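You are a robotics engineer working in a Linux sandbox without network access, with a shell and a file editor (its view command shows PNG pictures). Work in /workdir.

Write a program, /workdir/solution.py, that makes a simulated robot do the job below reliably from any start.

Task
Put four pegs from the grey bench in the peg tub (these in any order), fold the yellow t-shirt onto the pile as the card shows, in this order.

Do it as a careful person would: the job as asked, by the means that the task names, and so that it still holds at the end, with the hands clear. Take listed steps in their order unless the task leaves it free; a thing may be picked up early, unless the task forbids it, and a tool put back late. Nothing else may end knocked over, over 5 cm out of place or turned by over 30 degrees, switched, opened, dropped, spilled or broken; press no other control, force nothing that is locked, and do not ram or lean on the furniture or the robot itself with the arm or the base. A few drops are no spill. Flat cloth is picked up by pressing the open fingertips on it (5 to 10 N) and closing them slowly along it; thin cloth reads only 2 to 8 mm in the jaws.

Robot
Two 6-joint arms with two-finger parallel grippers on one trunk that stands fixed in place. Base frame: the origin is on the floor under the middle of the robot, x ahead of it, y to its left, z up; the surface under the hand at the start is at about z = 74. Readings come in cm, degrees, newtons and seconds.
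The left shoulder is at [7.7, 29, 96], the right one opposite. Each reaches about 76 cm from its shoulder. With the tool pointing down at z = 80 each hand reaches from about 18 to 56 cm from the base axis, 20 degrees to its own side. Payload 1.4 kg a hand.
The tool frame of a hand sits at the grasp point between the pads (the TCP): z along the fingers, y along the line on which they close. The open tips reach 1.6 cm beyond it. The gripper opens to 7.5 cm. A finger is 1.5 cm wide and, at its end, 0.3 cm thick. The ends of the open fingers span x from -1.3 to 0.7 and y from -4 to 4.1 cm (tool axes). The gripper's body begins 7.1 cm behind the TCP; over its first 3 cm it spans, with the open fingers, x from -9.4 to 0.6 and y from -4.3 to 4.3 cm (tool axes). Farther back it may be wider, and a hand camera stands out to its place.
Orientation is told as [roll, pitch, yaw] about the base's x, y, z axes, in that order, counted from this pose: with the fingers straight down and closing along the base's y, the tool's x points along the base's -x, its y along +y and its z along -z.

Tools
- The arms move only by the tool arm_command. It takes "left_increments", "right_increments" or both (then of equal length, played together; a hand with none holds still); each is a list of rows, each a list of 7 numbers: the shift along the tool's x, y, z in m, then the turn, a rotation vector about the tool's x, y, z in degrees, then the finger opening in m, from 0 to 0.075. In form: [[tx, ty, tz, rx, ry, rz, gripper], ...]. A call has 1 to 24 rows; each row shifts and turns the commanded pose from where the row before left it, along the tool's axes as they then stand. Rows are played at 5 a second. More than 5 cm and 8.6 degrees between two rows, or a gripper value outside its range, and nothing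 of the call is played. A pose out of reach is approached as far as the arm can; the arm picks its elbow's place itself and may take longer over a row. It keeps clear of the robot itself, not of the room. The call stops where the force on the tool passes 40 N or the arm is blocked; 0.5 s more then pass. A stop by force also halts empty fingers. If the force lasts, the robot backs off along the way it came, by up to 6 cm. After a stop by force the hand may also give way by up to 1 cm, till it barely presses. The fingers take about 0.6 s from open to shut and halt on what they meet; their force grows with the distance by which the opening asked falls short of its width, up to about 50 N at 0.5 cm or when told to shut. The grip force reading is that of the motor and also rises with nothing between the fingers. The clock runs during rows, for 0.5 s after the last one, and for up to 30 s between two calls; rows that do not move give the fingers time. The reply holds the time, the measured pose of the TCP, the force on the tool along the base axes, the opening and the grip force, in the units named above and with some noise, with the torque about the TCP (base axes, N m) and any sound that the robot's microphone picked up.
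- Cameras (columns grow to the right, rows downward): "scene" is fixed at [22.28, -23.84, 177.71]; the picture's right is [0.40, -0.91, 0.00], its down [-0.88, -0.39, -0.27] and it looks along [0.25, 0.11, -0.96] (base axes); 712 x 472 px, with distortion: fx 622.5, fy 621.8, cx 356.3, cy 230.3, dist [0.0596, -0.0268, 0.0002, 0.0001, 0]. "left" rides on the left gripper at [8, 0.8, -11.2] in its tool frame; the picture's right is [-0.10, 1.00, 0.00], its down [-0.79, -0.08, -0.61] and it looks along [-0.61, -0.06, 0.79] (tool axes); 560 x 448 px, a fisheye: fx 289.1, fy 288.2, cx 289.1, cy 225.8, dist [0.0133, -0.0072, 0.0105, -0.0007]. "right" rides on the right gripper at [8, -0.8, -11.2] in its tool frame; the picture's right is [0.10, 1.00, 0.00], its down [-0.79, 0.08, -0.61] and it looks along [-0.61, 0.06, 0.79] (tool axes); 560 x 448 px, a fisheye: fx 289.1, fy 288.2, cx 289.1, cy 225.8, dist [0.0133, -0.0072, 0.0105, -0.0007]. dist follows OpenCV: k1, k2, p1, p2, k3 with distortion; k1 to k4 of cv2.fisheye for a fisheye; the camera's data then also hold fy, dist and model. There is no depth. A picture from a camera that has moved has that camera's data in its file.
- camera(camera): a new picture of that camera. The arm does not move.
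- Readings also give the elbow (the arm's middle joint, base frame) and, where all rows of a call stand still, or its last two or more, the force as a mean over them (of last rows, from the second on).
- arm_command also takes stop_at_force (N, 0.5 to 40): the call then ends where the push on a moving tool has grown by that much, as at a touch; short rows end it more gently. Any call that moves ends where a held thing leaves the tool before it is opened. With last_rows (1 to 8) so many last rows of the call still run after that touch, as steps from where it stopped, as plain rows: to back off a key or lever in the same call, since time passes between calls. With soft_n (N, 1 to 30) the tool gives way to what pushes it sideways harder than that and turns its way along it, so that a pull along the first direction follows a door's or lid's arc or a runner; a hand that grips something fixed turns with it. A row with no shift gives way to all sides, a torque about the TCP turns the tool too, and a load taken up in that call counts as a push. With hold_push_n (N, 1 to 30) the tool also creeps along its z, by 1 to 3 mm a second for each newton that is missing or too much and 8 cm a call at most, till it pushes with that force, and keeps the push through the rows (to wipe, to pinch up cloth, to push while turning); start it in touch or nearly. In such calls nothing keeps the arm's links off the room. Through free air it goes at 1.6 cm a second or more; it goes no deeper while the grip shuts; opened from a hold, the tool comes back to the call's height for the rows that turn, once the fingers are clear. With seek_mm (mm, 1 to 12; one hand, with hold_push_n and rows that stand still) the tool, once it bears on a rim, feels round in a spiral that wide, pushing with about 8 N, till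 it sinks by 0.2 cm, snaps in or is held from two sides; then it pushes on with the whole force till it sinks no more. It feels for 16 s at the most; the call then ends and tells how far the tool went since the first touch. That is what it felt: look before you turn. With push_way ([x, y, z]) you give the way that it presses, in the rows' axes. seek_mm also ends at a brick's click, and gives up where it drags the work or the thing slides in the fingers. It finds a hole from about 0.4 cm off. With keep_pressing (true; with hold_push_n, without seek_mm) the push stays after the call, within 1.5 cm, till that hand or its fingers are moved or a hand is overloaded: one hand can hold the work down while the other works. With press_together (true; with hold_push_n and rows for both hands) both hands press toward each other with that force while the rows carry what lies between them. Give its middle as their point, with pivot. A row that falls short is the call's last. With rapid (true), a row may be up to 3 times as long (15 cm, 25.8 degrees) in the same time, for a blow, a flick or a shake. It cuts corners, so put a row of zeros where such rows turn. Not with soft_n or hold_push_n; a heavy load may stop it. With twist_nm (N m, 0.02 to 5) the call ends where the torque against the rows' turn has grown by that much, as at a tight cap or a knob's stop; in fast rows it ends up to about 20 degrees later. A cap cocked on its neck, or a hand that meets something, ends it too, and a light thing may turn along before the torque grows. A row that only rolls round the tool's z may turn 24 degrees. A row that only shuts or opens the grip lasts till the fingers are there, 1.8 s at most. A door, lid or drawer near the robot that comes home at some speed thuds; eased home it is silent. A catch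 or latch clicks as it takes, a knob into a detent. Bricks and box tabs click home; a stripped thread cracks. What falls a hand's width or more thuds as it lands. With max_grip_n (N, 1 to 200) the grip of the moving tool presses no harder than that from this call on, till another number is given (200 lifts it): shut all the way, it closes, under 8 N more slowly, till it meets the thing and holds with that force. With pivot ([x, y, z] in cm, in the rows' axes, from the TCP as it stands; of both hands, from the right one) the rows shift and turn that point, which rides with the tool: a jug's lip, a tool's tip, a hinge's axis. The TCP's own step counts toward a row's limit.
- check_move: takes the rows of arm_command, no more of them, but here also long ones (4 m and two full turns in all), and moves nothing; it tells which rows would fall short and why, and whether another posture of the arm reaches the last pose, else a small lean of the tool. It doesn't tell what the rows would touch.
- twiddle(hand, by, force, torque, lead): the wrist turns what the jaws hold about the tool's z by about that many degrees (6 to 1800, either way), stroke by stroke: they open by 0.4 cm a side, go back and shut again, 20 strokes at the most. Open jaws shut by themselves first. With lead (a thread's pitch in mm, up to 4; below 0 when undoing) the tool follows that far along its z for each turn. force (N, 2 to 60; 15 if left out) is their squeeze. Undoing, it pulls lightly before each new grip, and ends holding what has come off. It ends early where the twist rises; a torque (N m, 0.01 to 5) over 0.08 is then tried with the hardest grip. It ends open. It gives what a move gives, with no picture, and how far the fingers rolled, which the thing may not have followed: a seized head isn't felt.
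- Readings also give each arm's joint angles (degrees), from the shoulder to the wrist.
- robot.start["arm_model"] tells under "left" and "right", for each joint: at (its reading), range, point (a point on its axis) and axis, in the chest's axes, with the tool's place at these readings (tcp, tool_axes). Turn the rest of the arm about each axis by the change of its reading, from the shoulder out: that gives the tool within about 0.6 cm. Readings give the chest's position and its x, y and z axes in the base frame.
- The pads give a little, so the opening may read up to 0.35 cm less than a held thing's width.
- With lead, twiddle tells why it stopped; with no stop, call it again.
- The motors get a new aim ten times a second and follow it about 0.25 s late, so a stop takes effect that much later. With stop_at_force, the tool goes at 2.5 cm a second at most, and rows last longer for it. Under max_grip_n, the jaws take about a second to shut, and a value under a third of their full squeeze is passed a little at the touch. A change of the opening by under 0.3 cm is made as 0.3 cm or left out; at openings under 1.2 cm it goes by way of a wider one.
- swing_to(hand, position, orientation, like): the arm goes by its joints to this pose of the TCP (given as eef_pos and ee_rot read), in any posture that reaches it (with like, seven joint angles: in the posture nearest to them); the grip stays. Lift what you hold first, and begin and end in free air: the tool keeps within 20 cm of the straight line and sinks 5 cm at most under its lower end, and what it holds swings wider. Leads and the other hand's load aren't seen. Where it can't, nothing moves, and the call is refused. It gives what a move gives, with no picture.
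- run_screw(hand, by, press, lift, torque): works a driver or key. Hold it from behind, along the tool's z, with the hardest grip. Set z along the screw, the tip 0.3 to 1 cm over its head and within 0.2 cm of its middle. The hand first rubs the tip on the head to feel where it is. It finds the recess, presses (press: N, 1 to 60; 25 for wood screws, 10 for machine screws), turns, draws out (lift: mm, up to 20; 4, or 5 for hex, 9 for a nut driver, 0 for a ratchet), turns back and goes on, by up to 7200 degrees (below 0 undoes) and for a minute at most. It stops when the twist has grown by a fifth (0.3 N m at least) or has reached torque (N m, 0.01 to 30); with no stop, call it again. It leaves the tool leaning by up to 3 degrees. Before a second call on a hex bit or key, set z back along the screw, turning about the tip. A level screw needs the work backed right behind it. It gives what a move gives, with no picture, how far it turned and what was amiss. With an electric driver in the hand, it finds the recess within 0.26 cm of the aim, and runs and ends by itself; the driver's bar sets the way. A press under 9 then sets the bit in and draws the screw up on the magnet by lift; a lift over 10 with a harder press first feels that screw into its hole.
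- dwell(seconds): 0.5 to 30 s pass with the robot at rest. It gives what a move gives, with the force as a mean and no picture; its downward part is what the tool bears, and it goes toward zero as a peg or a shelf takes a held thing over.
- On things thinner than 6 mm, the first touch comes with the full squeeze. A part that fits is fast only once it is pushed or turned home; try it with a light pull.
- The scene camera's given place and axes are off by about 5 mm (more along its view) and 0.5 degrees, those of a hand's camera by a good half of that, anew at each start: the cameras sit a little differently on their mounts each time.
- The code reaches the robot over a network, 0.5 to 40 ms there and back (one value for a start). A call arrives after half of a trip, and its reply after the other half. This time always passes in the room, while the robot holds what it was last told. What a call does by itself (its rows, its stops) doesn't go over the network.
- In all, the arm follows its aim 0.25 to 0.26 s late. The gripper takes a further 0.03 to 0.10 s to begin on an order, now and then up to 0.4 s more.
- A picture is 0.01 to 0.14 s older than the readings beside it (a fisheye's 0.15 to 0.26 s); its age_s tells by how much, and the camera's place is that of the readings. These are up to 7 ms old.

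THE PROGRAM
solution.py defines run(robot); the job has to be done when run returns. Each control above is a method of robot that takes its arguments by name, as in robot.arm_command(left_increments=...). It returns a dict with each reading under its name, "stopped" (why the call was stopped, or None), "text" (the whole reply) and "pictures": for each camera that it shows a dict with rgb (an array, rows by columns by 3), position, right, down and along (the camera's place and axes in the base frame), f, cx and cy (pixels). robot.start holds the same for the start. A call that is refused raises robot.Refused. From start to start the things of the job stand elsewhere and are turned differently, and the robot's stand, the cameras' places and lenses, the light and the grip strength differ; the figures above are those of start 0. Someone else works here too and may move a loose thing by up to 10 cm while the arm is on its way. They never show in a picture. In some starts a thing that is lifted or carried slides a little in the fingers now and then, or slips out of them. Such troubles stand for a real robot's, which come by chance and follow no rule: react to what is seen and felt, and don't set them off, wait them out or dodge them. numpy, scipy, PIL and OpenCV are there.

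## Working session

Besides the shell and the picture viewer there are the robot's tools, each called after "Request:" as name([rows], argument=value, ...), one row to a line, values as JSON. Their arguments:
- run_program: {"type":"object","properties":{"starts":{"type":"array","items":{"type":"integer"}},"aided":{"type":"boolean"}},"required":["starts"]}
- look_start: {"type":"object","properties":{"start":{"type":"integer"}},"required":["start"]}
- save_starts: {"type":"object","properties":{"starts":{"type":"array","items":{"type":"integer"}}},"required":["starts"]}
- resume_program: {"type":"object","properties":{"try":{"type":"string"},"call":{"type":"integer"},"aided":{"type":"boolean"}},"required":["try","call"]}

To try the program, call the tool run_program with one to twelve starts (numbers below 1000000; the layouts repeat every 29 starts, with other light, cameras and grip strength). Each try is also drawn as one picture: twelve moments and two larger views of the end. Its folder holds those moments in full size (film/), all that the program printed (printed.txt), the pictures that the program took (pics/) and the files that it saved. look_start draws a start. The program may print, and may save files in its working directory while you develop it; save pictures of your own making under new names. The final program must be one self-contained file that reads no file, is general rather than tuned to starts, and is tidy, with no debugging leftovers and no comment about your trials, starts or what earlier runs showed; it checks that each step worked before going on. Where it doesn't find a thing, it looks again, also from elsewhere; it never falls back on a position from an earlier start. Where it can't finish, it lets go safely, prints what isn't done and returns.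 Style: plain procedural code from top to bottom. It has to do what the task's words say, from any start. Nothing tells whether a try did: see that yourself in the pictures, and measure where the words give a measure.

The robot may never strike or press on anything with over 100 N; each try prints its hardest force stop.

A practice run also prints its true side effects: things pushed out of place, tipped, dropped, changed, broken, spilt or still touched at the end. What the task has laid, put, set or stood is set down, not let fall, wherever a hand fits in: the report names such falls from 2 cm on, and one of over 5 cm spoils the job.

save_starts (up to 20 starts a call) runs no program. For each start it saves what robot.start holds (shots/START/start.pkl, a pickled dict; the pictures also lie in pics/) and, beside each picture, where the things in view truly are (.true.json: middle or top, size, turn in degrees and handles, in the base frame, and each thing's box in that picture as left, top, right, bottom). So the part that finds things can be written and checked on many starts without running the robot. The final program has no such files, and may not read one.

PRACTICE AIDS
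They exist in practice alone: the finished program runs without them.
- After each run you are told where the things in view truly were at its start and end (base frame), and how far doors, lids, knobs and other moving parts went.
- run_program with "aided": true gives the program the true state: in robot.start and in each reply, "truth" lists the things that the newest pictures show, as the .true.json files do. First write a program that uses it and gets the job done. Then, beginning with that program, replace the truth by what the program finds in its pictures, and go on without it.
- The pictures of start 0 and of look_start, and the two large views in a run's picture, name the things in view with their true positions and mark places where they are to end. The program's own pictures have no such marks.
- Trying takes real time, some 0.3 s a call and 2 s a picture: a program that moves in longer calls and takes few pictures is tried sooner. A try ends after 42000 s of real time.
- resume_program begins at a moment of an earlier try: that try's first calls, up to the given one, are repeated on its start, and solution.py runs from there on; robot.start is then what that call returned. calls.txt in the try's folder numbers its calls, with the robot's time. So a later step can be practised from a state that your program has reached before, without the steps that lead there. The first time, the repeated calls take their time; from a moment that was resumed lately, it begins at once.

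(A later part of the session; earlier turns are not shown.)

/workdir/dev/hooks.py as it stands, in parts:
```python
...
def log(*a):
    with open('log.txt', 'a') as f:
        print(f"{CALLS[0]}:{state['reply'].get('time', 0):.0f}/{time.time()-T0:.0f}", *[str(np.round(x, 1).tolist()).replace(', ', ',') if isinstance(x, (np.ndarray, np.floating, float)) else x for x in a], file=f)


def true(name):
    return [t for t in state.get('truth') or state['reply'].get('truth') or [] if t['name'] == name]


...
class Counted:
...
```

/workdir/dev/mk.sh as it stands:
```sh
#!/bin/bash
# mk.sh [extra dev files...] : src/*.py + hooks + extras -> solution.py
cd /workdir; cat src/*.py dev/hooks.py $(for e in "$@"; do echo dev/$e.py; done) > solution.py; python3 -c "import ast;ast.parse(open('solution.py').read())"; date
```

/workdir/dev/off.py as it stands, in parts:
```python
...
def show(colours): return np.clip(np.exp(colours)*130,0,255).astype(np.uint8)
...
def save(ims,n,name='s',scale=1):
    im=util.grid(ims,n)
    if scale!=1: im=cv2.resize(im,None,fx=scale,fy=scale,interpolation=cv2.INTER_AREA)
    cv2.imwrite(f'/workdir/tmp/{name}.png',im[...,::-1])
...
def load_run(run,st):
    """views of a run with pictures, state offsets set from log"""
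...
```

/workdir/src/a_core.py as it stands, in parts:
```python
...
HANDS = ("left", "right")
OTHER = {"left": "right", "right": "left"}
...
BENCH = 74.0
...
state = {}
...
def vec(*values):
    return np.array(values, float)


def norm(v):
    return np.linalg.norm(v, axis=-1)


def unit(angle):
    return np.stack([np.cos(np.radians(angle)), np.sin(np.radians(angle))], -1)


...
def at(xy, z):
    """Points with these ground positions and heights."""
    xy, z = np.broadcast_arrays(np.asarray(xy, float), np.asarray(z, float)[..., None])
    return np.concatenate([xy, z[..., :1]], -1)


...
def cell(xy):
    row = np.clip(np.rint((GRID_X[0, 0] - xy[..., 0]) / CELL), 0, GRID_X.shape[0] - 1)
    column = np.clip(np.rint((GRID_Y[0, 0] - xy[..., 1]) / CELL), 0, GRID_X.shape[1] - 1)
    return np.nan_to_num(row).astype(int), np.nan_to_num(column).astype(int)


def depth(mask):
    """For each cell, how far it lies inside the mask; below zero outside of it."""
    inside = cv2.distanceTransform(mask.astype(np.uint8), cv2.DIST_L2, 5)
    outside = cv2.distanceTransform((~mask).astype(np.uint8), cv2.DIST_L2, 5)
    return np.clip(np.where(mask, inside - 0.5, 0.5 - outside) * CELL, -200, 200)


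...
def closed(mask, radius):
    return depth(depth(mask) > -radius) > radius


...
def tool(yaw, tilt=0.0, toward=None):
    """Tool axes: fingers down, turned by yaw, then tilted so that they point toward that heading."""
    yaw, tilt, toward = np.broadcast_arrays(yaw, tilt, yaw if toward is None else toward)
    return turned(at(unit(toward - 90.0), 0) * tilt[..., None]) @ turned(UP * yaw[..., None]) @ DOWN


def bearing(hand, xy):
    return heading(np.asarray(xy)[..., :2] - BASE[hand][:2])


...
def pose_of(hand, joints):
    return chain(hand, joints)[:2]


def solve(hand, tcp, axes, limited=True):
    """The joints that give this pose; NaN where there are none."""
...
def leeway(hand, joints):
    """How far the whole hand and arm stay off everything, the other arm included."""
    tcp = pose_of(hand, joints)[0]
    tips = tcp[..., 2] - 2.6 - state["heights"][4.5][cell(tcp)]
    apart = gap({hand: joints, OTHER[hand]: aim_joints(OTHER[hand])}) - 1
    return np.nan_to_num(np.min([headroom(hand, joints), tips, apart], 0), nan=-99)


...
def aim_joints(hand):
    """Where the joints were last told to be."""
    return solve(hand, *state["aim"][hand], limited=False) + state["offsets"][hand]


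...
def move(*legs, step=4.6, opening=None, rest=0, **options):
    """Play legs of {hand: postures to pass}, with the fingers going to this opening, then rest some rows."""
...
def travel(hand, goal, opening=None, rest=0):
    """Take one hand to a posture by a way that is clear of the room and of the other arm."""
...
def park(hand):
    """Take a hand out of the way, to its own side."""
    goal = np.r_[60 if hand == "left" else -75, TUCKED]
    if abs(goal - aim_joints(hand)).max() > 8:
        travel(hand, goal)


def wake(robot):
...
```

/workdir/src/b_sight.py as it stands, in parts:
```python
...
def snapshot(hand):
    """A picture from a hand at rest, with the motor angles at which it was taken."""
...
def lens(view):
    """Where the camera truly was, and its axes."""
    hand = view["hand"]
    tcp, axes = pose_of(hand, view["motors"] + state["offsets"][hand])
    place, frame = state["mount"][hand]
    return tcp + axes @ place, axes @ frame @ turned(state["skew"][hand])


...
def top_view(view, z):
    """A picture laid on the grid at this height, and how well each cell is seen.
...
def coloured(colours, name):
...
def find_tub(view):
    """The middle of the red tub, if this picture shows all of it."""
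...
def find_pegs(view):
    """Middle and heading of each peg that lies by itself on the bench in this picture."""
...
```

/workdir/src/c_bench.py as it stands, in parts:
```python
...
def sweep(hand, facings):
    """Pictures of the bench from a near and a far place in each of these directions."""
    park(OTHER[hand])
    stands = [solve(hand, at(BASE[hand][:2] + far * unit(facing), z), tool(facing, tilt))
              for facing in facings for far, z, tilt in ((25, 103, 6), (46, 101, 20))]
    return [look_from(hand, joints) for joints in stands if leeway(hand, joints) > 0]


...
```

View /workdir/tmp/s.png

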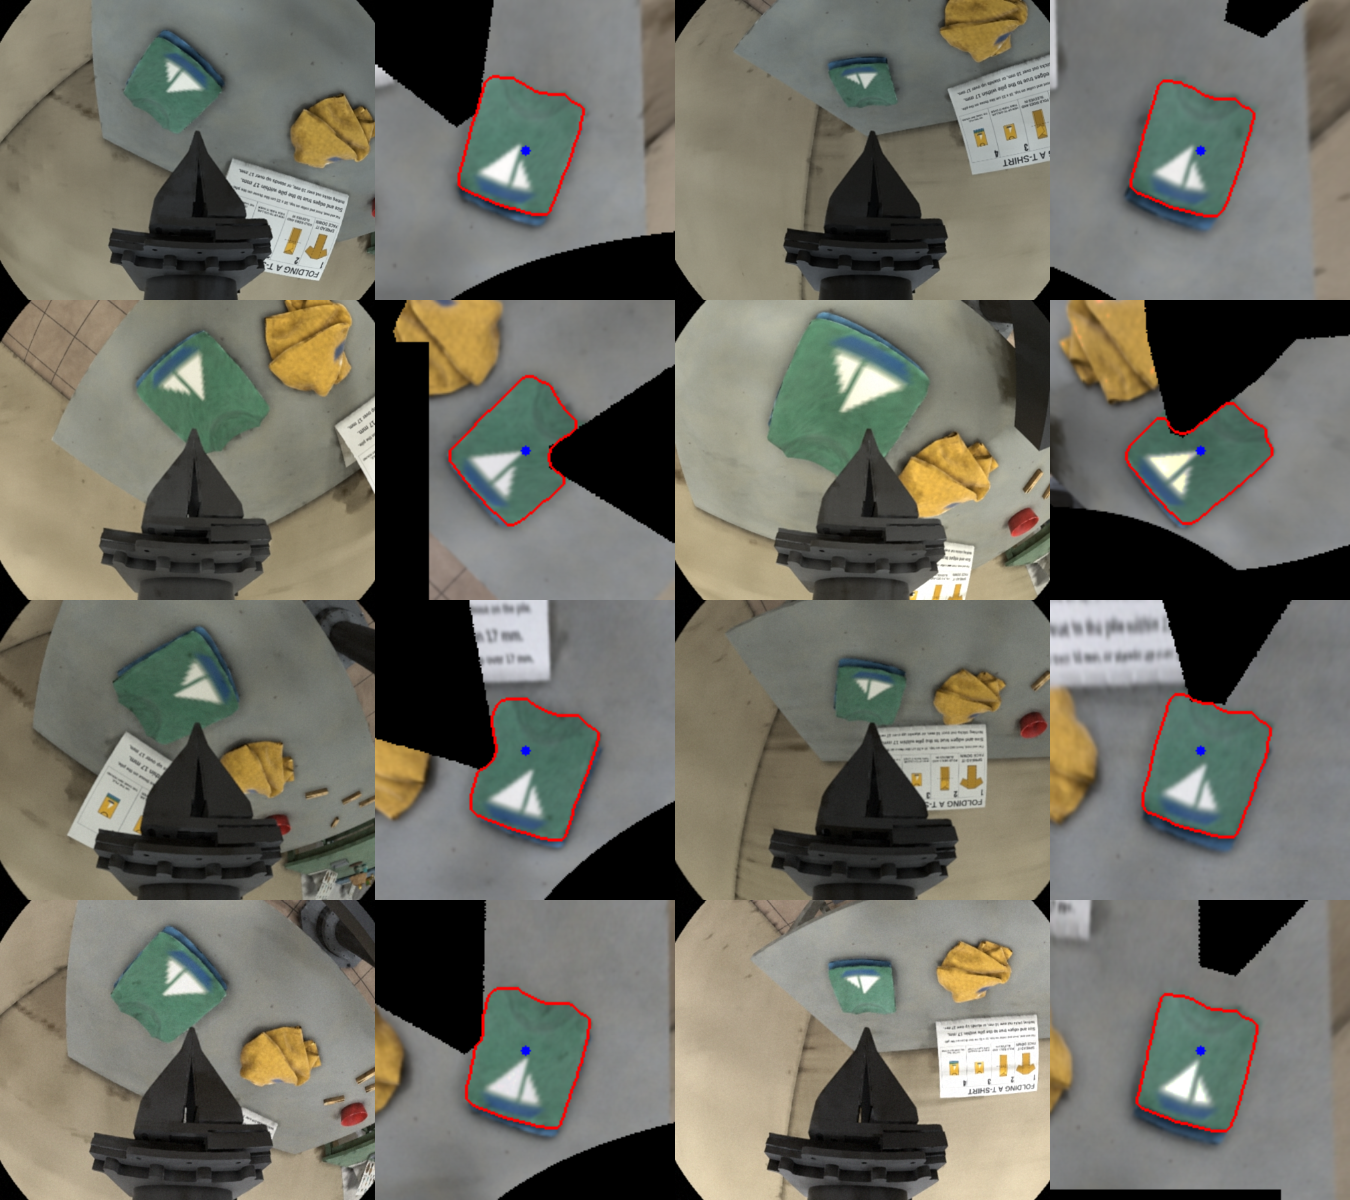

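```bash
cd /workdir; cat > dev/t14.py <<'E'
from off import *
ims=[]
for st in (0,1,2,3,5,6,12,13,21):
    V=load_run('011',st); c=state['cal_call']; o=[]
    for v in V:
        t=[t for t in v['truth'] if 'tub' in t['name']]; f=find_tub(v)
        if t and f is not None:
            pl=lens(v)[0]; e=f-t[0]['centre'][:2]; el=np.degrees(np.arctan2(pl[2]-76,norm(pl[:2]-f)))
            if v['call']>c: o.append(f"{v['call']}{v['hand'][0]}{'*' if v['hidden'].shape[0]==6 else ''}:{e[0]:.1f},{e[1]:.1f}@{el:.0f}")
            if (st,v['call']) in ((2,112),(2,80),(6,124),(6,82),(0,76),(13,128),(0,110),(3,82)): ims.append(v['rgb'])
    print(st,*o)
save(ims,4,scale=.6)
E
python3 dev/t14.py
```

```text
0 81l:2.2,1.2@48 91l*:0.5,1.2@55 98l:1.2,0.9@41 107l*:1.3,1.5@53 123l*:1.2,1.4@54 130l:1.5,1.3@41 145l*:1.0,1.9@44 152l:1.0,1.0@37 159l:1.5,0.5@50 161l:0.9,0.5@40 163l:1.9,1.7@47 169r:1.7,0.9@37 172l:1.6,0.7@52 175l:2.1,1.2@57 177l:1.9,0.5@51 186l:2.0,1.2@56 188l:2.0,1.2@52 190l:2.1,1.1@52 199l:2.4,0.7@50 201l:2.5,0.1@47
1 84r:0.3,0.5@64 104r*:0.4,0.7@59 120r*:0.4,0.6@59 127r:0.9,0.2@47 134r*:-0.1,0.4@65 147l:-0.1,-0.1@36 149l:-0.7,-0.8@39 153l:0.4,-0.7@48 157r:0.3,-0.0@47 161r:0.1,1.3@46 164r:0.1,1.1@56 166r:0.6,0.6@58 168r:-0.1,1.0@67 184l:-0.0,-0.3@35 186l:-0.9,-0.4@39 190l:0.3,-1.0@47 194r:-0.4,0.7@46 200r:0.2,0.7@64 203r:0.4,0.6@43 207r:0.6,0.6@57 209r:0.0,1.2@67 225l:-0.6,-0.3@36 227l:-0.9,-0.4@39 231l:0.3,-0.8@48 234r:0.5,-0.1@47 239r:0.4,1.4@46 241r:0.2,1.1@56 243r:0.6,0.7@58 245r:0.1,1.1@67 256r*:0.4,0.9@58 270l:-0.0,-0.6@39 278r:-0.3,0.7@45 284r:0.3,0.7@62 286r:0.5,0.5@42 290r:0.7,0.7@57 292r:0.1,1.2@66 295r:0.5,0.6@61 303r:0.1,0.1@73 305r:-0.1,0.2@74 307r:0.1,0.1@73 316r:0.4,0.6@62 318r:0.4,0.6@63
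2 85l:-0.4,1.9@60 88l:-2.0,2.8@44 95l*:-0.6,2.2@59 109l*:-0.7,2.1@59 131l*:-3.3,3.5@56 154l*:-0.7,1.5@51 162l:-0.8,2.0@40 169l:1.1,0.9@55 171l:-2.4,1.8@46 173l:-0.0,1.6@54 179r:-0.6,1.5@49 181r:-1.7,1.6@36 187l:-0.4,1.6@58 189l:-0.0,2.3@62 200l*:-0.2,1.6@58 207l:-2.5,2.2@41 213l:2.0,0.6@54 215l:-3.7,2.5@47 217l:-0.0,1.6@54 223r:-0.3,2.3@48 225r:-1.9,1.8@38 235l:-0.3,1.8@59 237l:-0.1,2.4@62 239l:-0.5,1.7@58 248l:-1.1,3.3@51 252l:-5.4,3.0@58 256l:-1.0,3.1@56 265l:-0.6,1.8@55 267l:0.8,1.6@56 276l:-0.9,1.6@63 284l:-0.2,2.0@55 288l:-0.5,1.9@60
3 86l:0.3,1.1@58 89l:0.5,1.0@39 98l*:-0.4,1.5@54 105l:0.3,0.9@42 114l*:-0.4,1.7@53 130l*:0.5,1.4@53 146l*:0.8,1.1@53 153l:-1.0,1.0@43 155l:-0.3,0.3@49 159l:0.5,1.1@57 162l:0.1,0.7@40 170r:-0.6,1.5@35 178l:0.6,1.1@59 182l:0.5,0.9@58
5 92l:0.5,-0.3@38 101l*:0.1,-0.2@44 115l*:0.1,-0.4@42 129l*:0.2,-0.1@43 136l:0.1,-0.9@35 142l*:0.0,-0.3@43 149l:-0.5,-1.4@32 156l:-0.4,-1.4@42 158l:-0.1,-1.3@35 160l:0.2,0.1@41 166r:-0.1,0.6@42 168r:-0.8,0.2@33 170r:0.3,-0.6@37 174l:0.4,-0.2@42 176l:0.7,-1.0@48 178l:0.3,-0.5@42
6 85l:-0.0,0.6@42 88l:-1.0,0.4@41 97l*:-1.6,-0.1@50 104l:-1.0,-1.1@38 113l*:-0.9,0.5@48 129l*:-0.4,-0.6@48 145l*:-3.3,0.4@51 152l:-0.7,0.5@35 159l:-0.4,0.0@48 161l:-1.2,-0.2@36 163l:-1.2,0.3@41 171r:-1.1,0.7@30 173r:-1.8,-0.1@32 177l:0.5,-0.0@49 179l:0.2,0.4@54 184l:-0.6,-0.5@46 195l:-0.5,-1.4@52 197l:0.0,-1.3@52 199l:0.0,-1.3@53
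12 85l:0.5,0.5@37 95l*:0.9,1.8@43 102l:0.1,1.1@38 109l*:0.4,1.5@44 122l*:0.6,1.8@43 129l:0.3,1.1@34 136l*:0.9,1.5@43 143l:-0.4,1.3@33 150l:0.6,1.8@43 152l:-0.1,0.3@35 154l:0.1,0.8@41 160r:0.5,1.1@41 162r:-0.0,0.6@33 164r:0.7,0.7@36 168l:0.7,0.6@43 170l:1.2,1.2@49 172l:0.5,0.5@43
13 84l:0.3,-0.1@63 87l:-0.4,0.2@40 97l*:0.3,0.0@59 113l*:-0.3,0.4@59 129l*:-0.3,0.4@59 151l*:-0.9,1.3@49 158l:-0.8,0.0@45 165l:0.3,0.0@66 167l:-0.4,0.2@47 175r:-1.0,1.0@42 177r:-1.5,1.5@32 183l:0.3,0.1@62 189l:0.3,-0.1@57 198l:0.6,0.5@45 200l:0.8,0.3@48 202l:0.8,0.4@48 220l:-0.8,0.0@48 231l:-0.4,0.6@49
21 90l:0.6,-1.7@58 94r:0.0,1.1@40 103r*:0.2,-0.4@58 119r*:0.6,0.2@58 128l:1.9,-0.9@47 137l*:0.3,-1.0@58 143l:1.0,-1.7@47 152l*:0.6,-1.2@58 169r:0.4,0.0@63 171r:0.0,1.3@42 177l:0.8,-1.5@58 179l:1.1,-1.0@62 184l:0.5,-1.6@59 195l:1.1,-1.7@58 199l:1.2,-1.7@59 201l:1.7,-1.8@63 212l:0.5,-1.7@58 214l:1.2,-1.8@62Traceback (most recent call last):
  File "/workdir/dev/t14.py", line 12, in <module>
    save(ims,4,scale=.6)
    ~~~~^^^^^^^^^^^^^^^^
  File "/workdir/dev/off.py", line 21, in save
    im=util.grid(ims,n)
  File "/workdir/dev/util.py", line 31, in grid
    return np.vstack([np.hstack(ims[i:i+n]) for i in range(0,len(ims),n)])
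           ~~~~~~~~~^^^^^^^^^^^^^^^^^^^^^^^^^^^^^^^^^^^^^^^^^^^^^^^^^^^^^^
    return _nx.concatenate(arrs, 0, dtype=dtype, casting=casting)
           ~~~~~~~~~~~~~~~^^^^^^^^^^^^^^^^^^^^^^^^^^^^^^^^^^^^^^^
ValueError: need at least one array to concatenate
```

View /workdir/tmp/s.png

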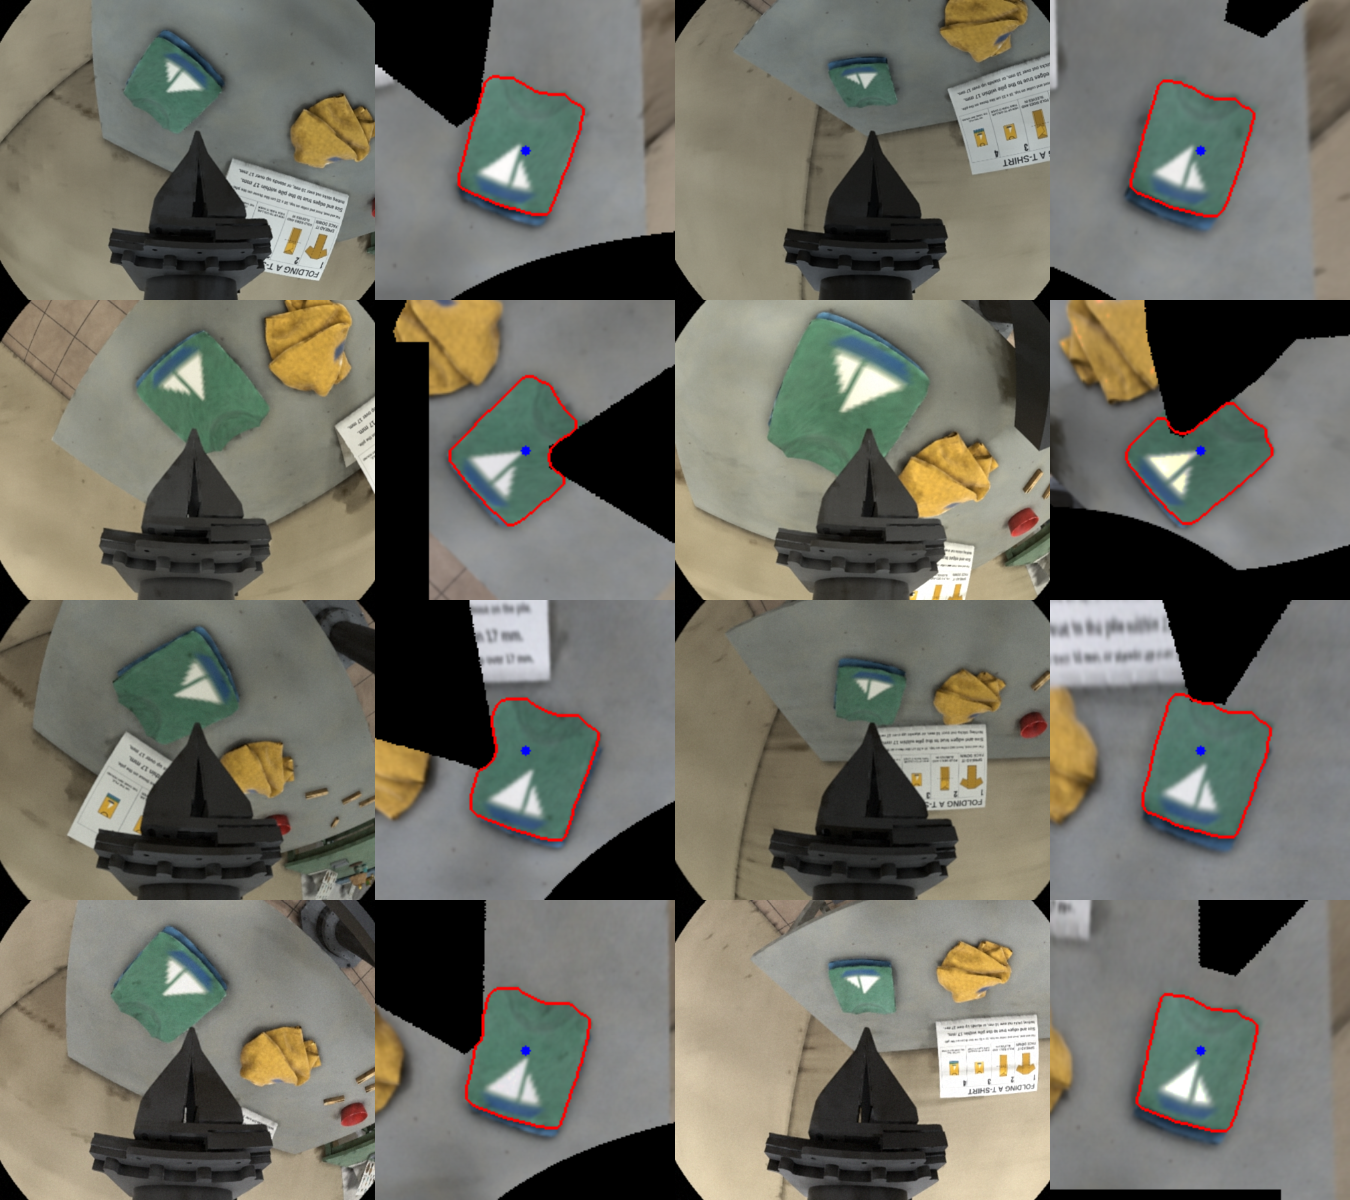

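```bash
cd /workdir; cat > dev/t14.py <<'E'
from off import *
ims=[]
for st,cs in ((2,(131,215,252,213,109)),(6,(145,))):
    V=load_run('011',st)
    for v in V:
        if v['call'] in cs:
            t=[t for t in v['truth'] if 'tub' in t['name']]; col,q=top_view(v,76.25); im=show(col)*(q>0)[...,None].astype(np.uint8)
            m=closed(coloured(col, "red") & (q > 0), 1); im[abs(depth(m))<.2]=(0,255,255)
            r,k=cell(vec(*t[0]['centre'][:2])); im=np.pad(im,((60,60),(60,60),(0,0)))[r:r+120,k:k+120].copy(); cv2.circle(im,(60,60),2,(0,0,255),-1)
            print(st,v['call'],v['motors'].round(),v.get('age_s'))
            ims.append(np.hstack([cv2.resize(v['rgb'],(300,240)),cv2.resize(im,(240,240))]))
save(ims,2)
E
python3 dev/t14.py
```

```text
2 109 [-27.  42.  56.  57.  88.  -2.] 0.203
2 131 [-28.   7.  61.  82.  88.  -1.] 0.195
2 213 [-14.  35.  48.  68.  89.  -1.] 0.212
2 215 [-49.  -3.  93.  74.  88.  -1.] 0.22
2 252 [-5. 31. 47. 73. 89. -1.] 0.205
6 145 [-15.  30.  53.  68.  89.  -2.] 0.185
```

View /workdir/tmp/s.png

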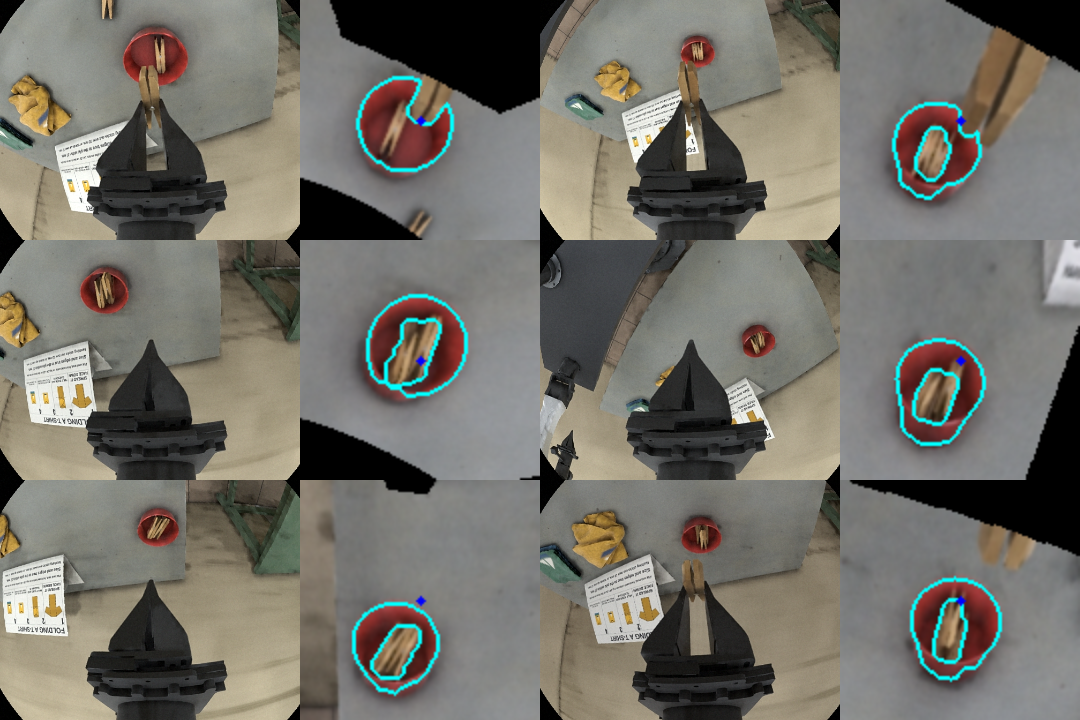

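```bash
cd /workdir; cat > dev/t15.py <<'E'
from off import *
for st,hand in ((2,'left'),(6,'left')):
    V=load_run('011',st); prev=None
    for v in V:
        if v['hand']!=hand: continue
        T=[vec(*t['centre']) for t in v['truth'] if t['name'] in('peg','peg tub')]
        P=[at(m,75) for m,_ in find_pegs(v)]; f=find_tub(v)
        if f is not None: P.append(at(f,76.3))
        pl=lens(v)[0]; e=[]
        for p in P:
            t=min((t for t in T if abs(t[2]-p[2])<.5),key=lambda t:norm(t-p),default=None)
            if t is not None and norm(t-p)<8:
                el=lambda q:np.degrees(np.arctan2((q-pl)[:2]@unit(v['motors'][0]),pl[2]-p[2])); e.append(el(p)-el(t))
        m=v['motors']; print(st,v['call'],m.round().astype(int),'tilt',round(180-m[1:4].sum()),'d',None if prev is None else (m-prev)[1:4].round().astype(int),np.round(e,1)); prev=m
E
python3 dev/t15.py | cut -c1-120
```

```text
2 18 [ 5  0 92 82 90 -1] tilt 6 d None [-1.6 -1.9 -2.5 -2.1 -0.8]
2 20 [ 5 38 47 75 90  0] tilt 20 d [ 38 -45  -6] [3.]
2 23 [-40   1  91  82  90  -1] tilt 6 d [-37  45   7] [-3.  -3.3 -4.1]
2 25 [-40  38  47  75  90   0] tilt 20 d [ 37 -44  -7] [-0.3 -0.6 -1.5 -0.5]
2 28 [-49  28  65  81  90  -1] tilt 6 d [-10  18   6] [-1.8 -2.1 -3.1 -2.9 -2.2]
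2 30 [-42  39  70  71  90 -64] tilt 0 d [ 11   5 -10] [-3.5 -2.6 -3.1]
2 32 [-45   6  94  66  90 -49] tilt 14 d [-34  25  -5] [-1.  -1.4 -2.2]
2 35 [-52 -40 108  82  87  -4] tilt 30 d [-45  13  16] [-1.2 -1.5 -1.1 -1.5 -0.5]
2 37 [-51   3  97  65  89  46] tilt 15 d [ 43 -11 -17] [-1.6 -2.4 -2.3 -1. ]
2 39 [-54  35  76  68  90  63] tilt 1 d [ 33 -21   2] [-4.9]
2 42 [-49  17 108  36  89  -1] tilt 19 d [-18  31 -32] [-1.7 -2.5 -3.5 -4.1 -2.4]
2 85 [-28  46  49  61  88  -2] tilt 25 d [ 29 -59  25] [-2.1]
2 88 [-56  33  73  66  88  -2] tilt 9 d [-13  24   5] [-3.5 -5.  -3.8 -5.8]
2 95 [-27  42  57  57  89  -1] tilt 25 d [  9 -16  -8] [-2.5]
2 102 [-62  55  33  77  89  -1] tilt 15 d [ 13 -23  20] [-1.9]
2 109 [-27  42  56  57  88  -2] tilt 25 d [-13  23 -20] [-2.6]
2 115 [-38  40  61  70  89  -2] tilt 9 d [-2  4 13] [-3.8]
2 122 [-28  41  58  56  88  -1] tilt 25 d [  1  -3 -14] []
2 124 [-28  27  53  76  88  -2] tilt 24 d [-14  -5  19] []
2 127 [-25  31  61  63  89 -48] tilt 24 d [  4   8 -12] []
2 129 [-30  44  40  75  88  46] tilt 22 d [ 12 -21  11] [-2.7]
2 131 [-28   7  61  82  88  -1] tilt 30 d [-36  21   8] [-4.]
2 138 [-41  12 102  56  89  -2] tilt 9 d [  5  41 -26] [-3.4]
2 145 [-27  45  51  65  89  -1] tilt 20 d [ 32 -51   8] []
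2 147 [-28  19  65  72  88  -2] tilt 24 d [-25  14   7] []
2 150 [-24  37  50  72  89 -48] tilt 20 d [ 18 -14   0] []
2 152 [-30  34  57  70  88  46] tilt 19 d [-4  7 -2] []
2 154 [-28   1  68  82  88  -1] tilt 29 d [-33  11  12] [-1.]
2 162 [20 -3 94 74 89 -1] tilt 15 d [-4 26 -8] [-1.8 -0.1]
2 165 [21 34 49 67 89 -1] tilt 29 d [ 37 -45  -6] []
2 167 [-14  -3  94  74  89  -1] tilt 15 d [-37  45   7] [-2.6]
2 169 [-14  34  50  66  89  -1] tilt 29 d [ 37 -43  -8] [1.1]
2 171 [-49  -3  93  74  89   0] tilt 15 d [-37  43   8] [-3.4 -2.6]
2 173 [-49  35  48  68  88   0] tilt 30 d [ 37 -46  -6] [-1.9]
2 187 [-28  31  55  69  88  -2] tilt 25 d [-4  8  1] [-1.4]
2 189 [-25  31  58  67  89 -58] tilt 24 d [ 0  2 -2] [-1.5]
2 191 [-41  13 101  57  89  -2] tilt 9 d [-18  44 -11] [-3.3]
2 198 [-28  42  56  57  89  -1] tilt 25 d [ 29 -46   1] []
2 200 [-28  28  51  76  89  -1] tilt 24 d [-14  -4  19] [-1.]
2 207 [20 -3 93 74 89 -1] tilt 15 d [-31  42  -2] [-1.8]
2 209 [21 34 50 67 89 -1] tilt 29 d [ 37 -43  -7] []
2 211 [-14  -3  93  74  89  -1] tilt 15 d [-37  44   7] []
2 213 [-14  35  48  68  89  -1] tilt 29 d [ 38 -45  -6] [2.4]
2 215 [-49  -3  93  74  88  -1] tilt 15 d [-38  45   6] [-3.9]
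2 217 [-49  35  48  68  89   0] tilt 30 d [ 37 -45  -7] [-1.9]
2 235 [-28  32  54  69  88  -2] tilt 25 d [-2  6  2] [-1.4]
2 237 [-25  32  57  67  89 -58] tilt 24 d [-1  3 -2] [-1.6]
2 239 [-28  43  54  59  88  -2] tilt 24 d [12 -3 -9] [-2.1]
2 248 [-5 47 49 55 89 -1] tilt 29 d [ 3 -5 -3] [-2.]
2 250 [-5 52 39 60 89 -1] tilt 30 d [  5 -10   4] []
2 252 [-5 31 47 73 89 -1] tilt 29 d [-21   8  13] [-6.1]
2 254 [-6 52 39 65 88 -2] tilt 24 d [21 -8 -8] []
2 256 [-6 38 34 73 88 -2] tilt 35 d [-13  -5   8] [-1.5]
2 265 [-28  41  57  57  88  -2] tilt 25 d [  3  23 -16] [-2.1]
2 267 [-27  48  45  62  88  -2] tilt 25 d [  7 -12   6] [-0.1]
2 269 [-27  55  33  67  88  -2] tilt 25 d [  7 -12   5] []
2 271 [-27  21  64  68  88  -2] tilt 28 d [-34  31   0] []
2 273 [-24  43  42  70  89 -48] tilt 25 d [ 22 -22   3] []
2 276 [-29  39  47  69  88  46] tilt 24 d [-3  6 -2] [-2.2]
2 284 [-27  42  56  58  89  -1] tilt 24 d [  3   8 -11] [-1.6]
2 286 [-28  50  42  64  89  -2] tilt 25 d [  8 -14   6] []
2 288 [-28  36  39  76  89  -2] tilt 30 d [-14  -3  12] [-1.5]
6 18 [ 5  0 93 81 90 -1] tilt 6 d None [-2.  -2.4 -2.5]
6 20 [ 5 37 48 75 90  0] tilt 20 d [ 37 -45  -6] [-2.6 -2.6 -0.5]
6 23 [-40   1  92  81  90   0] tilt 6 d [-36  44   6] [-1.6 -1.7 -1.3 -1.6 -0.4]
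6 25 [-40  37  48  74  90   0] tilt 20 d [ 37 -44  -7] [-1.7 -1.3]
6 28 [-21  37  50  83  90  -1] tilt 10 d [-1  2  9] [-2.5 -2.2]
6 30 [-15  51  48  76  90 -64] tilt 5 d [15 -2 -7] [-2.6 -3.  -3.8 -3.2]
6 32 [-19  23  72  70  90 -49] tilt 14 d [-28  24  -5] [-2.4 -2.5 -2.1 -2.4]
6 35 [-23 -26 103  73  89  -3] tilt 30 d [-49  31   3] [-1.6 -1.7 -1.2]
6 37 [-24  20  76  68  89  46] tilt 15 d [ 46 -27  -5] [-2.  -2.4 -0.5]
6 39 [-26  47  57  71  90  64] tilt 5 d [ 26 -19   2] [-3. -0.]
6 42 [-21  33  86  42  90  -1] tilt 19 d [-14  28 -28] [-2.6]
6 85 [-14  39  67  39  89  -2] tilt 35 d [  6 -18  -3] [-0.2]
6 88 [-30  49  46  75  89  -2] tilt 10 d [ 10 -21  36] [-2.4 -1.3]
6 95 [-14  58  32  60  88  -2] tilt 30 d [  8 -14 -15] []
6 97 [-14  31  52  69  88  -2] tilt 29 d [-27  19   9] [-1.4]
6 104 [ 9 51 44 80 89 -1] tilt 5 d [21 -8 11] [-2.9 -1.4]
6 111 [-14  51  45  54  88  -2] tilt 30 d [  0   1 -26] []
6 113 [-15  26  60  64  88  -2] tilt 30 d [-25  15  10] [-0.9]
6 120 [-15  22  91  61  89  -2] tilt 5 d [-3 31 -3] [-3.]
6 127 [-13  55  36  58  89  -2] tilt 30 d [ 33 -55  -3] []
6 129 [-14  28  56  66  88  -2] tilt 30 d [-28  20   8] [-0.3]
6 136 [  3   9 109  57  89  -2] tilt 5 d [-19  53  -9] [-3.]
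6 143 [-14  59  30  61  89  -2] tilt 30 d [ 50 -79   3] []
6 145 [-15  30  53  68  89  -2] tilt 30 d [-29  23   7] [-3.2]
6 152 [25  0 93 77 89 -1] tilt 11 d [-30  40   9] [-0.4]
6 154 [25 35 50 69 89 -1] tilt 25 d [ 36 -43  -8] []
6 157 [-10  -1  93  77  89  -2] tilt 11 d [-36  43   8] []
6 159 [-10  35  50  69  89  -1] tilt 25 d [ 36 -43  -8] [-0.4]
6 161 [-46  -1  94  76  89  -2] tilt 11 d [-36  44   7] [-0.5]
6 163 [-45  36  49  70  89  -1] tilt 25 d [ 37 -45  -6] [-1.4]
6 177 [-14  47  30  77  89  -2] tilt 25 d [ 12 -19   7] [0.5]
6 179 [-11  47  33  75  89 -59] tilt 25 d [ 0  3 -2] [0.1]
6 181 [-14  45  55  50  89  -2] tilt 29 d [ -2  22 -25] []
6 184 [-14  22  65  63  89  -2] tilt 30 d [-24  10  13] [-0.4]
6 193 [-45  58  31  72  88  -2] tilt 20 d [ 36 -34   9] []
6 195 [-46  24  61  71  88  -2] tilt 24 d [-33  30   0] [0.7]
6 197 [-45  47  51  58  89  -2] tilt 25 d [ 23 -10 -13] [1.5]
6 199 [-45  48  49  58  88  -2] tilt 25 d [ 1 -2  1] [1.5]
```

```bash
cd /workdir; cat > dev/t16.py <<'E'
from off import *
ims=[]
for st,cs in ((2,(131,154,252,256)),(6,(145,129,113,97))):
    V=load_run('011',st)
    for k,v in enumerate(V):
        if v['call'] in cs:
            t=[t for t in v['truth'] if 'tub' in t['name']][0]['centre']; p=V[k-1]['motors']; o=[]
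            for s in (0,.1,.2,.4):
                w=dict(v,motors=v['motors']+(p-v['motors'])*s); f=find_tub(w); o.append(None if f is None else (f-t[:2]).round(1).tolist())
            print(st,v['call'],v['motors'].round(1),v['position'],o)
            col,q=top_view(v,74); im=show(col)*(q>0)[...,None].astype(np.uint8); im[::40]//=2; im[:,::40]//=2; ims.append(im[:330,80:480])
save(ims,4,scale=.85)
E
python3 dev/t16.py; sed -n '108,114p;160,166p' runs/011_start2/calls.txt
```

```text
2 131 [-28.    7.3  60.6  82.4  88.1  -1.4] [ 25.14  20.55 119.65] [[-3.3, 3.5], [-3.1, 2.7], [-2.6, 2.9], None]
2 154 [-27.8   0.8  67.9  82.   87.8  -1.4] [ 22.62  21.96 119.61] [[-0.7, 1.5], [-1.0, 0.9], [-1.5, 0.6], None]
2 252 [-5.5 31.  46.9 72.9 88.6 -1.4] [ 39.59  27.35 112.33] [[-5.4, 3.0], None, None, None]
2 256 [-6.  38.3 34.1 72.9 88.3 -1.7] [ 42.84  26.66 112.18] [[-1.0, 3.1], [-2.0, 3.1], None, None]
6 97 [-13.8  30.6  51.6  68.7  88.1  -2.4] [ 39.41  22.26 110.71] [[-1.6, -0.1], [-1.1, 0.5], [-1.0, -0.1], [-0.7, -0.2]]
6 113 [-14.7  25.6  60.   64.5  88.1  -2.1] [ 38.08  22.12 110.29] [[-0.9, 0.5], [-0.6, 0.3], [-0.3, 0.3], [0.2, 0.1]]
6 129 [-13.6  27.7  56.   66.4  88.5  -2. ] [ 38.77  22.59 110.66] [[-0.4, -0.6], [0.1, -0.5], [0.3, -0.6], [0.7, -0.5]]
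6 145 [-14.6  29.8  52.8  67.9  88.7  -1.8] [ 39.19  21.93 110.69] [[-3.3, 0.4], [-2.9, 0.2], [-2.4, 0.1], [-1.8, -0.0]]
108 165.3 s camera
109 169.1 s arm_command
110 169.1 s camera
111 171.7 s arm_command
112 171.7 s camera
113 174.0 s arm_command
114 175.3 s arm_command
160 247.2 s arm_command
161 247.2 s camera
162 249.9 s arm_command
163 249.9 s camera
164 254.5 s arm_command
165 254.5 s camera
166 255.9 s arm_command
```

View /workdir/tmp/s.png

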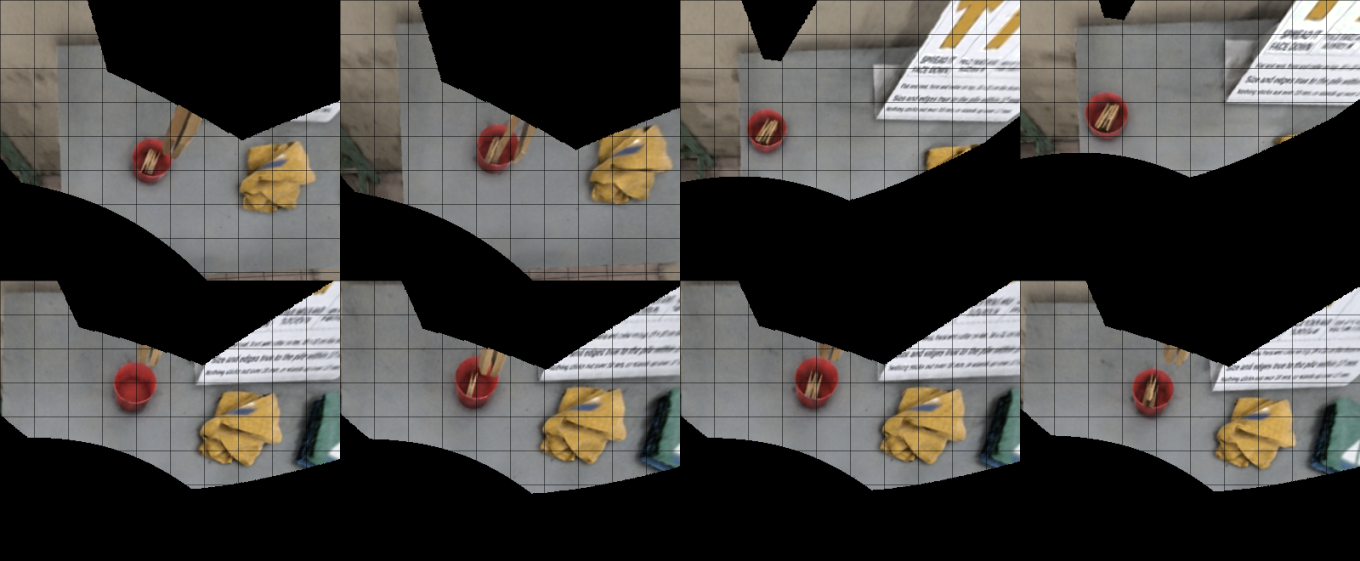

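```bash
cd /workdir; cat dev/an10.py; cat dev/x1.py | head -60; cat dev/cal4.py | head -70
```

```text
import sys,pickle,glob,numpy as np,cv2
sys.path.insert(0,'dev')
def load(st,run='010'):
    d=f'runs/{run}_start{st}'
    views,pegs=pickle.load(open(d+'/views.pkl','rb'))
    pics=[p for p in sorted(glob.glob(d+'/pics/*.png')) if '/000_' not in p]
    assert len(pics)==len(views),(len(pics),len(views))
    out=[]
    for p,(h,tag,cam,rj,aj,oj) in zip(pics,views):
        cam=dict(cam); cam['rgb']=cv2.imread(p)[...,::-1].copy(); out.append((h,tag,cam,rj,aj,oj))
    return out,pegs
if __name__=='__main__':
    for st in (0,2,9):
        V,pegs=load(st)
        for a,b in zip(V,V[1:]):
            if a[1]=='quick':
                g=[cv2.cvtColor(v[2]['rgb'],cv2.COLOR_RGB2GRAY).astype(np.float32)[:170,80:480] for v in (a,b)]
                s,_=cv2.phaseCorrelate(*g)
                print(st,a[0],np.round(s,1),'dq',np.round(b[3]-a[3],2),'read-aim',np.round(b[3]-b[4],2),a[2].get('age_s'))
    print(V[0][2].keys())


def view_posture(hand, target, height, roll=0.0, least_tilt=0.0):
    facing = bearing(hand, target)
    for tilt in np.arange(least_tilt, 71, 5.0):
        axes = tool(facing + roll, tilt, facing)
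        sight = axes @ vec(-0.26, 0, 0.97)
        lens = axes @ vec(8, 0, -11.2)
        tcp = at(target, BENCH) - sight * (BENCH - height - lens[2]) / sight[2] - lens
        joints = solve(hand, tcp, axes)
        if leeway(hand, joints) > 2:
            return joints


def run(robot):
    wake(robot); views = []
    mid = np.mean([t['centre'][:2] for t in true('peg') + true('peg tub')], 0)
    def snap(hand, tag):
        p = robot.camera(camera=hand)['pictures'][hand]; p = {k: v for k, v in p.items() if k != 'rgb'}
        views.append((hand, tag, p, read_joints(hand), aim_joints(hand), read_joints(OTHER[hand])))
    for hand in ('right', 'left'):
        park(OTHER[hand])
        for facing in ((-50, -5, 40) if hand == 'right' else (5, -40)):
            for far, z, tilt in ((25, 103, 6), (46, 101, 20)):
                travel(hand, solve(hand, at(BASE[hand][:2] + far * unit(facing), z), tool(facing, tilt)), opening=0, rest=2); snap(hand, 'survey')
        for z, roll, tilt in ((100, 0, 0), (90, 70, 0), (110, 0, 30), (90, -70, 0), (88, 0, 20), (100, 50, 15), (100, -50, 15), (88, 0, 0)):
            q = view_posture(hand, mid, z, roll, tilt)
            if q is None: log('no view', hand, z, roll); continue
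            travel(hand, q); snap(hand, 'quick'); state['reply'] = robot.dwell(seconds=0.6); snap(hand, 'cal')
    pickle.dump((views, true('peg')), open('views.pkl', 'wb'))
    park('left'); hand = 'right'
    travel(hand, solve(hand, vec(36, -10, 92), tool(0.)))
    for z in (78, 82, 88):
        for yaw in (0, 90):
            out = []
            for x in (26, 24, 22, 20, 18, 16):
                p, R = state['aim'][hand]
                rows = [np.r_[(vec(36, -10, z) - p) @ R / 100, 0, 0, -yaw, 0].tolist(), np.r_[vec(x - 36, 0, 0) @ tool(yaw * 1.) / 100, 0, 0, 0, 0].tolist()]
                t = robot.check_move(right_increments=rows)['text']; out.append((x, round(float(headroom(hand, solve(hand, vec(x, -10, z), tool(yaw * 1.)))), 1), t[:130]))
            log(z, yaw, *out)
import sys,time; sys.path.insert(0,'dev')
exec(open('dev/cal2.py').read().split("N={")[0])
def rays(p,uv):
    a=(uv[:,0]-p['cx'])/p['f']; b=(uv[:,1]-p['cy'])/p['fy']; d=np.hypot(a,b)+1e-9; t=d.copy(); k=p['dist']
    for _ in range(5): t2=t*t; t=d/(1+t2*(k[0]+t2*(k[1]+t2*(k[2]+t2*k[3]))))
    return np.stack([np.sin(t)*a/d,np.sin(t)*b/d,np.cos(t)],1)
mask=np.zeros((448,560),np.uint8); cv2.circle(mask,(289,226),290,255,-1); cv2.fillPoly(mask,[np.array([[205,170],[390,165],[505,305],[480,448],[110,448],[95,315]])],0)
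sift=cv2.SIFT_create(600,contrastThreshold=0.015); bf=cv2.BFMatcher()
for st in [14,12,13,15,18,24,25,26,6,0,8]:
    t0=time.time(); V=[]
    for h in HANDS:
        D=[d for d in data if d[0]==st and d[1]==h]; last=None; sg=np.zeros(6)
        for k,d in enumerate(D):
            t,R=toolpose(h,d[3]); q=ik(h,t,R)
            if q is None: continue
            if k==1: last=ik(h,*{'left':(A(25,48,100),tool(35,10)),'right':(A(25,-48,100),tool(-35,10))}[h])
            if last is not None: sg=np.where(abs(q-last)>1,np.sign(q-last),sg)
            last=q
            if not k: continue
            g=cv2.imread(d[2],0); kp,de=sift.detectAndCompute(g,mask)
            V.append(dict(h=h,q=q,sg=sg.copy(),p=d[3],obs=d[4],r=rays(d[3],np.array([k.pt for k in kp])),de=de,f0=fk(h,q)))
    def poses(x):
        out=[]
        for v in V:
            y=x[:15] if v['h']=='left' else x[15:]; p=v['p']; W=np.stack([p['right'],p['down'],p['along']],1)
            t1,R1=fk(v['h'],v['q']+y[:6]-y[9:]*v['sg']); D=R1@v['f0'][1].T
            out.append((t1+D@(np.array(p['position'])-v['f0'][0]),D@W@rv(y[6:9])))
        return np.array([o[0] for o in out]),np.array([o[1] for o in out])
    I=[];J=[];a=[];b=[]
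    for i in range(len(V)):
        for j in range(i):
            m=[m for m,n in bf.knnMatch(V[i]['de'],V[j]['de'],k=2) if m.distance<0.7*n.distance]
            I+=[i]*len(m); J+=[j]*len(m); a+=[V[i]['r'][k.queryIdx] for k in m]; b+=[V[j]['r'][k.trainIdx] for k in m]
    I,J,a,b=map(np.array,(I,J,a,b))
    PI=[];PJ=[];pa=[];pb=[]
    for i in range(len(V)):
        for j in range(i):
            for P,u in V[i]['obs']:
                for Q,w in V[j]['obs']:
                    if (P==Q).all(): PI.append(i); PJ.append(j); pa.append(rays(V[i]['p'],u[None])[0]); pb.append(rays(V[j]['p'],w[None])[0])
    PI,PJ,pa,pb=map(np.array,(PI,PJ,pa,pb))
    def epi(x):
        C,W=poses(x); u=np.einsum('nij,nj->ni',W[I],a); w=np.einsum('nij,nj->ni',W[J],b); t=C[I]-C[J]
        n1=np.cross(t,u); n2=np.cross(t,w)
        e=289*(n1*w).sum(1)/np.sqrt((n1**2).sum(1)+(n2**2).sum(1))
        def hit(I,a):
            u=np.einsum('nij,nj->ni',W[I],a); return (C[I]+u*((75.3-C[I,2])/u[:,2])[:,None])[:,:2]
        g=3*(hit(PI,pa)-hit(PJ,pb)).ravel()
        return {'e':e,'g':g,'b':np.concatenate([e,g])}[sys.argv[1]]
    pr=np.tile([2,2,2,2,2,2,.3,.3,.3,.3,.3,.3,.3,.3,.6],2); x0=np.tile([0]*9+[.3,.2,0,.1,.1,.6],2)*1.; x=x0.copy()
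    for s in (12,4,1.5,0.7,0.7):
        for it in range(2):
            r=epi(x); w=1/(1+(r/s)**2); Jm=np.stack([(epi(x+0.01*e)-r)/0.01 for e in np.eye(30)],1)*w[:,None]/3
            x=x-np.linalg.solve(Jm.T@Jm+np.diag(pr**-2.),Jm.T@(r*w/3)+(x-x0)/pr**2)
    r=epi(x); out=[]
    for xx in (x*0,x):
        C,W=poses(xx); E={h:[] for h in HANDS}
        for v,c,w in zip(V,C,W):
            for P,uv in v['obs']:
                d=w@rays(v['p'],uv[None])[0]; E[v['h']].append((c+d*(75.2-c[2])/d[2]-P)[:2])
        out+=[f"{h[0]} {np.median(E[h],0).round(1)} {np.median(np.linalg.norm(E[h]-np.median(E[h],0),axis=1)):.2f}" for h in HANDS if E[h]]
    print(st,len(r),(abs(r)<1).sum(),'|'.join(out),'t',round(time.time()-t0,1))
```

```bash
cd /workdir; cat > dev/x3.py <<'E'


def run(robot):
    wake(Counted(robot)); rng = np.random.default_rng(0)
    T = true('peg'); mid = np.mean([t['centre'][:2] for t in T], 0)
    try:
      for hand in HANDS:
        park(OTHER[hand]); sweep(hand, (bearing(hand, mid),)); n = 0
        for trial in range(400):
            facing = bearing(hand, mid); tilt = rng.uniform(-15, 48); roll = rng.choice([0, 0, 0, 0, 0, 45, -45, 85, -85]); z = rng.uniform(86, 102)
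            axes = tool(facing + roll, tilt, facing)
            sight, place = axes @ vec(-0.22, rng.uniform(-.15, .15), 0.97), axes @ state["mount"][hand][0]
            q = solve(hand, at(mid, BENCH) - sight * (BENCH - z - place[2]) / sight[2] - place, axes)
            if not leeway(hand, q) > 1: continue
            for rep in range(3):
                p = q + rng.choice([-1, 1], 6) * rng.uniform(2, 7, 6)
                if not (leeway(hand, p) > 0 and not np.isnan(solve(hand, *pose_of(hand, p))).any()): continue
                travel(hand, p, opening=0, rest=1); move({hand: [q]}, rest=3, step=rng.choice([2, 4.6]))
                snapshot(hand); state['views'][-1].update(aim=aim_joints(hand), prev=p, reply={k: v for k, v in state['reply'].items() if k.startswith(hand)}); n += 1
            if n > 66: break
    except Exception:
        log(traceback.format_exc())
    pickle.dump(state.get("views"), open("views.pkl", "wb"))
E
dev/mk.sh x3
```

```text
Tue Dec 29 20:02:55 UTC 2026
```

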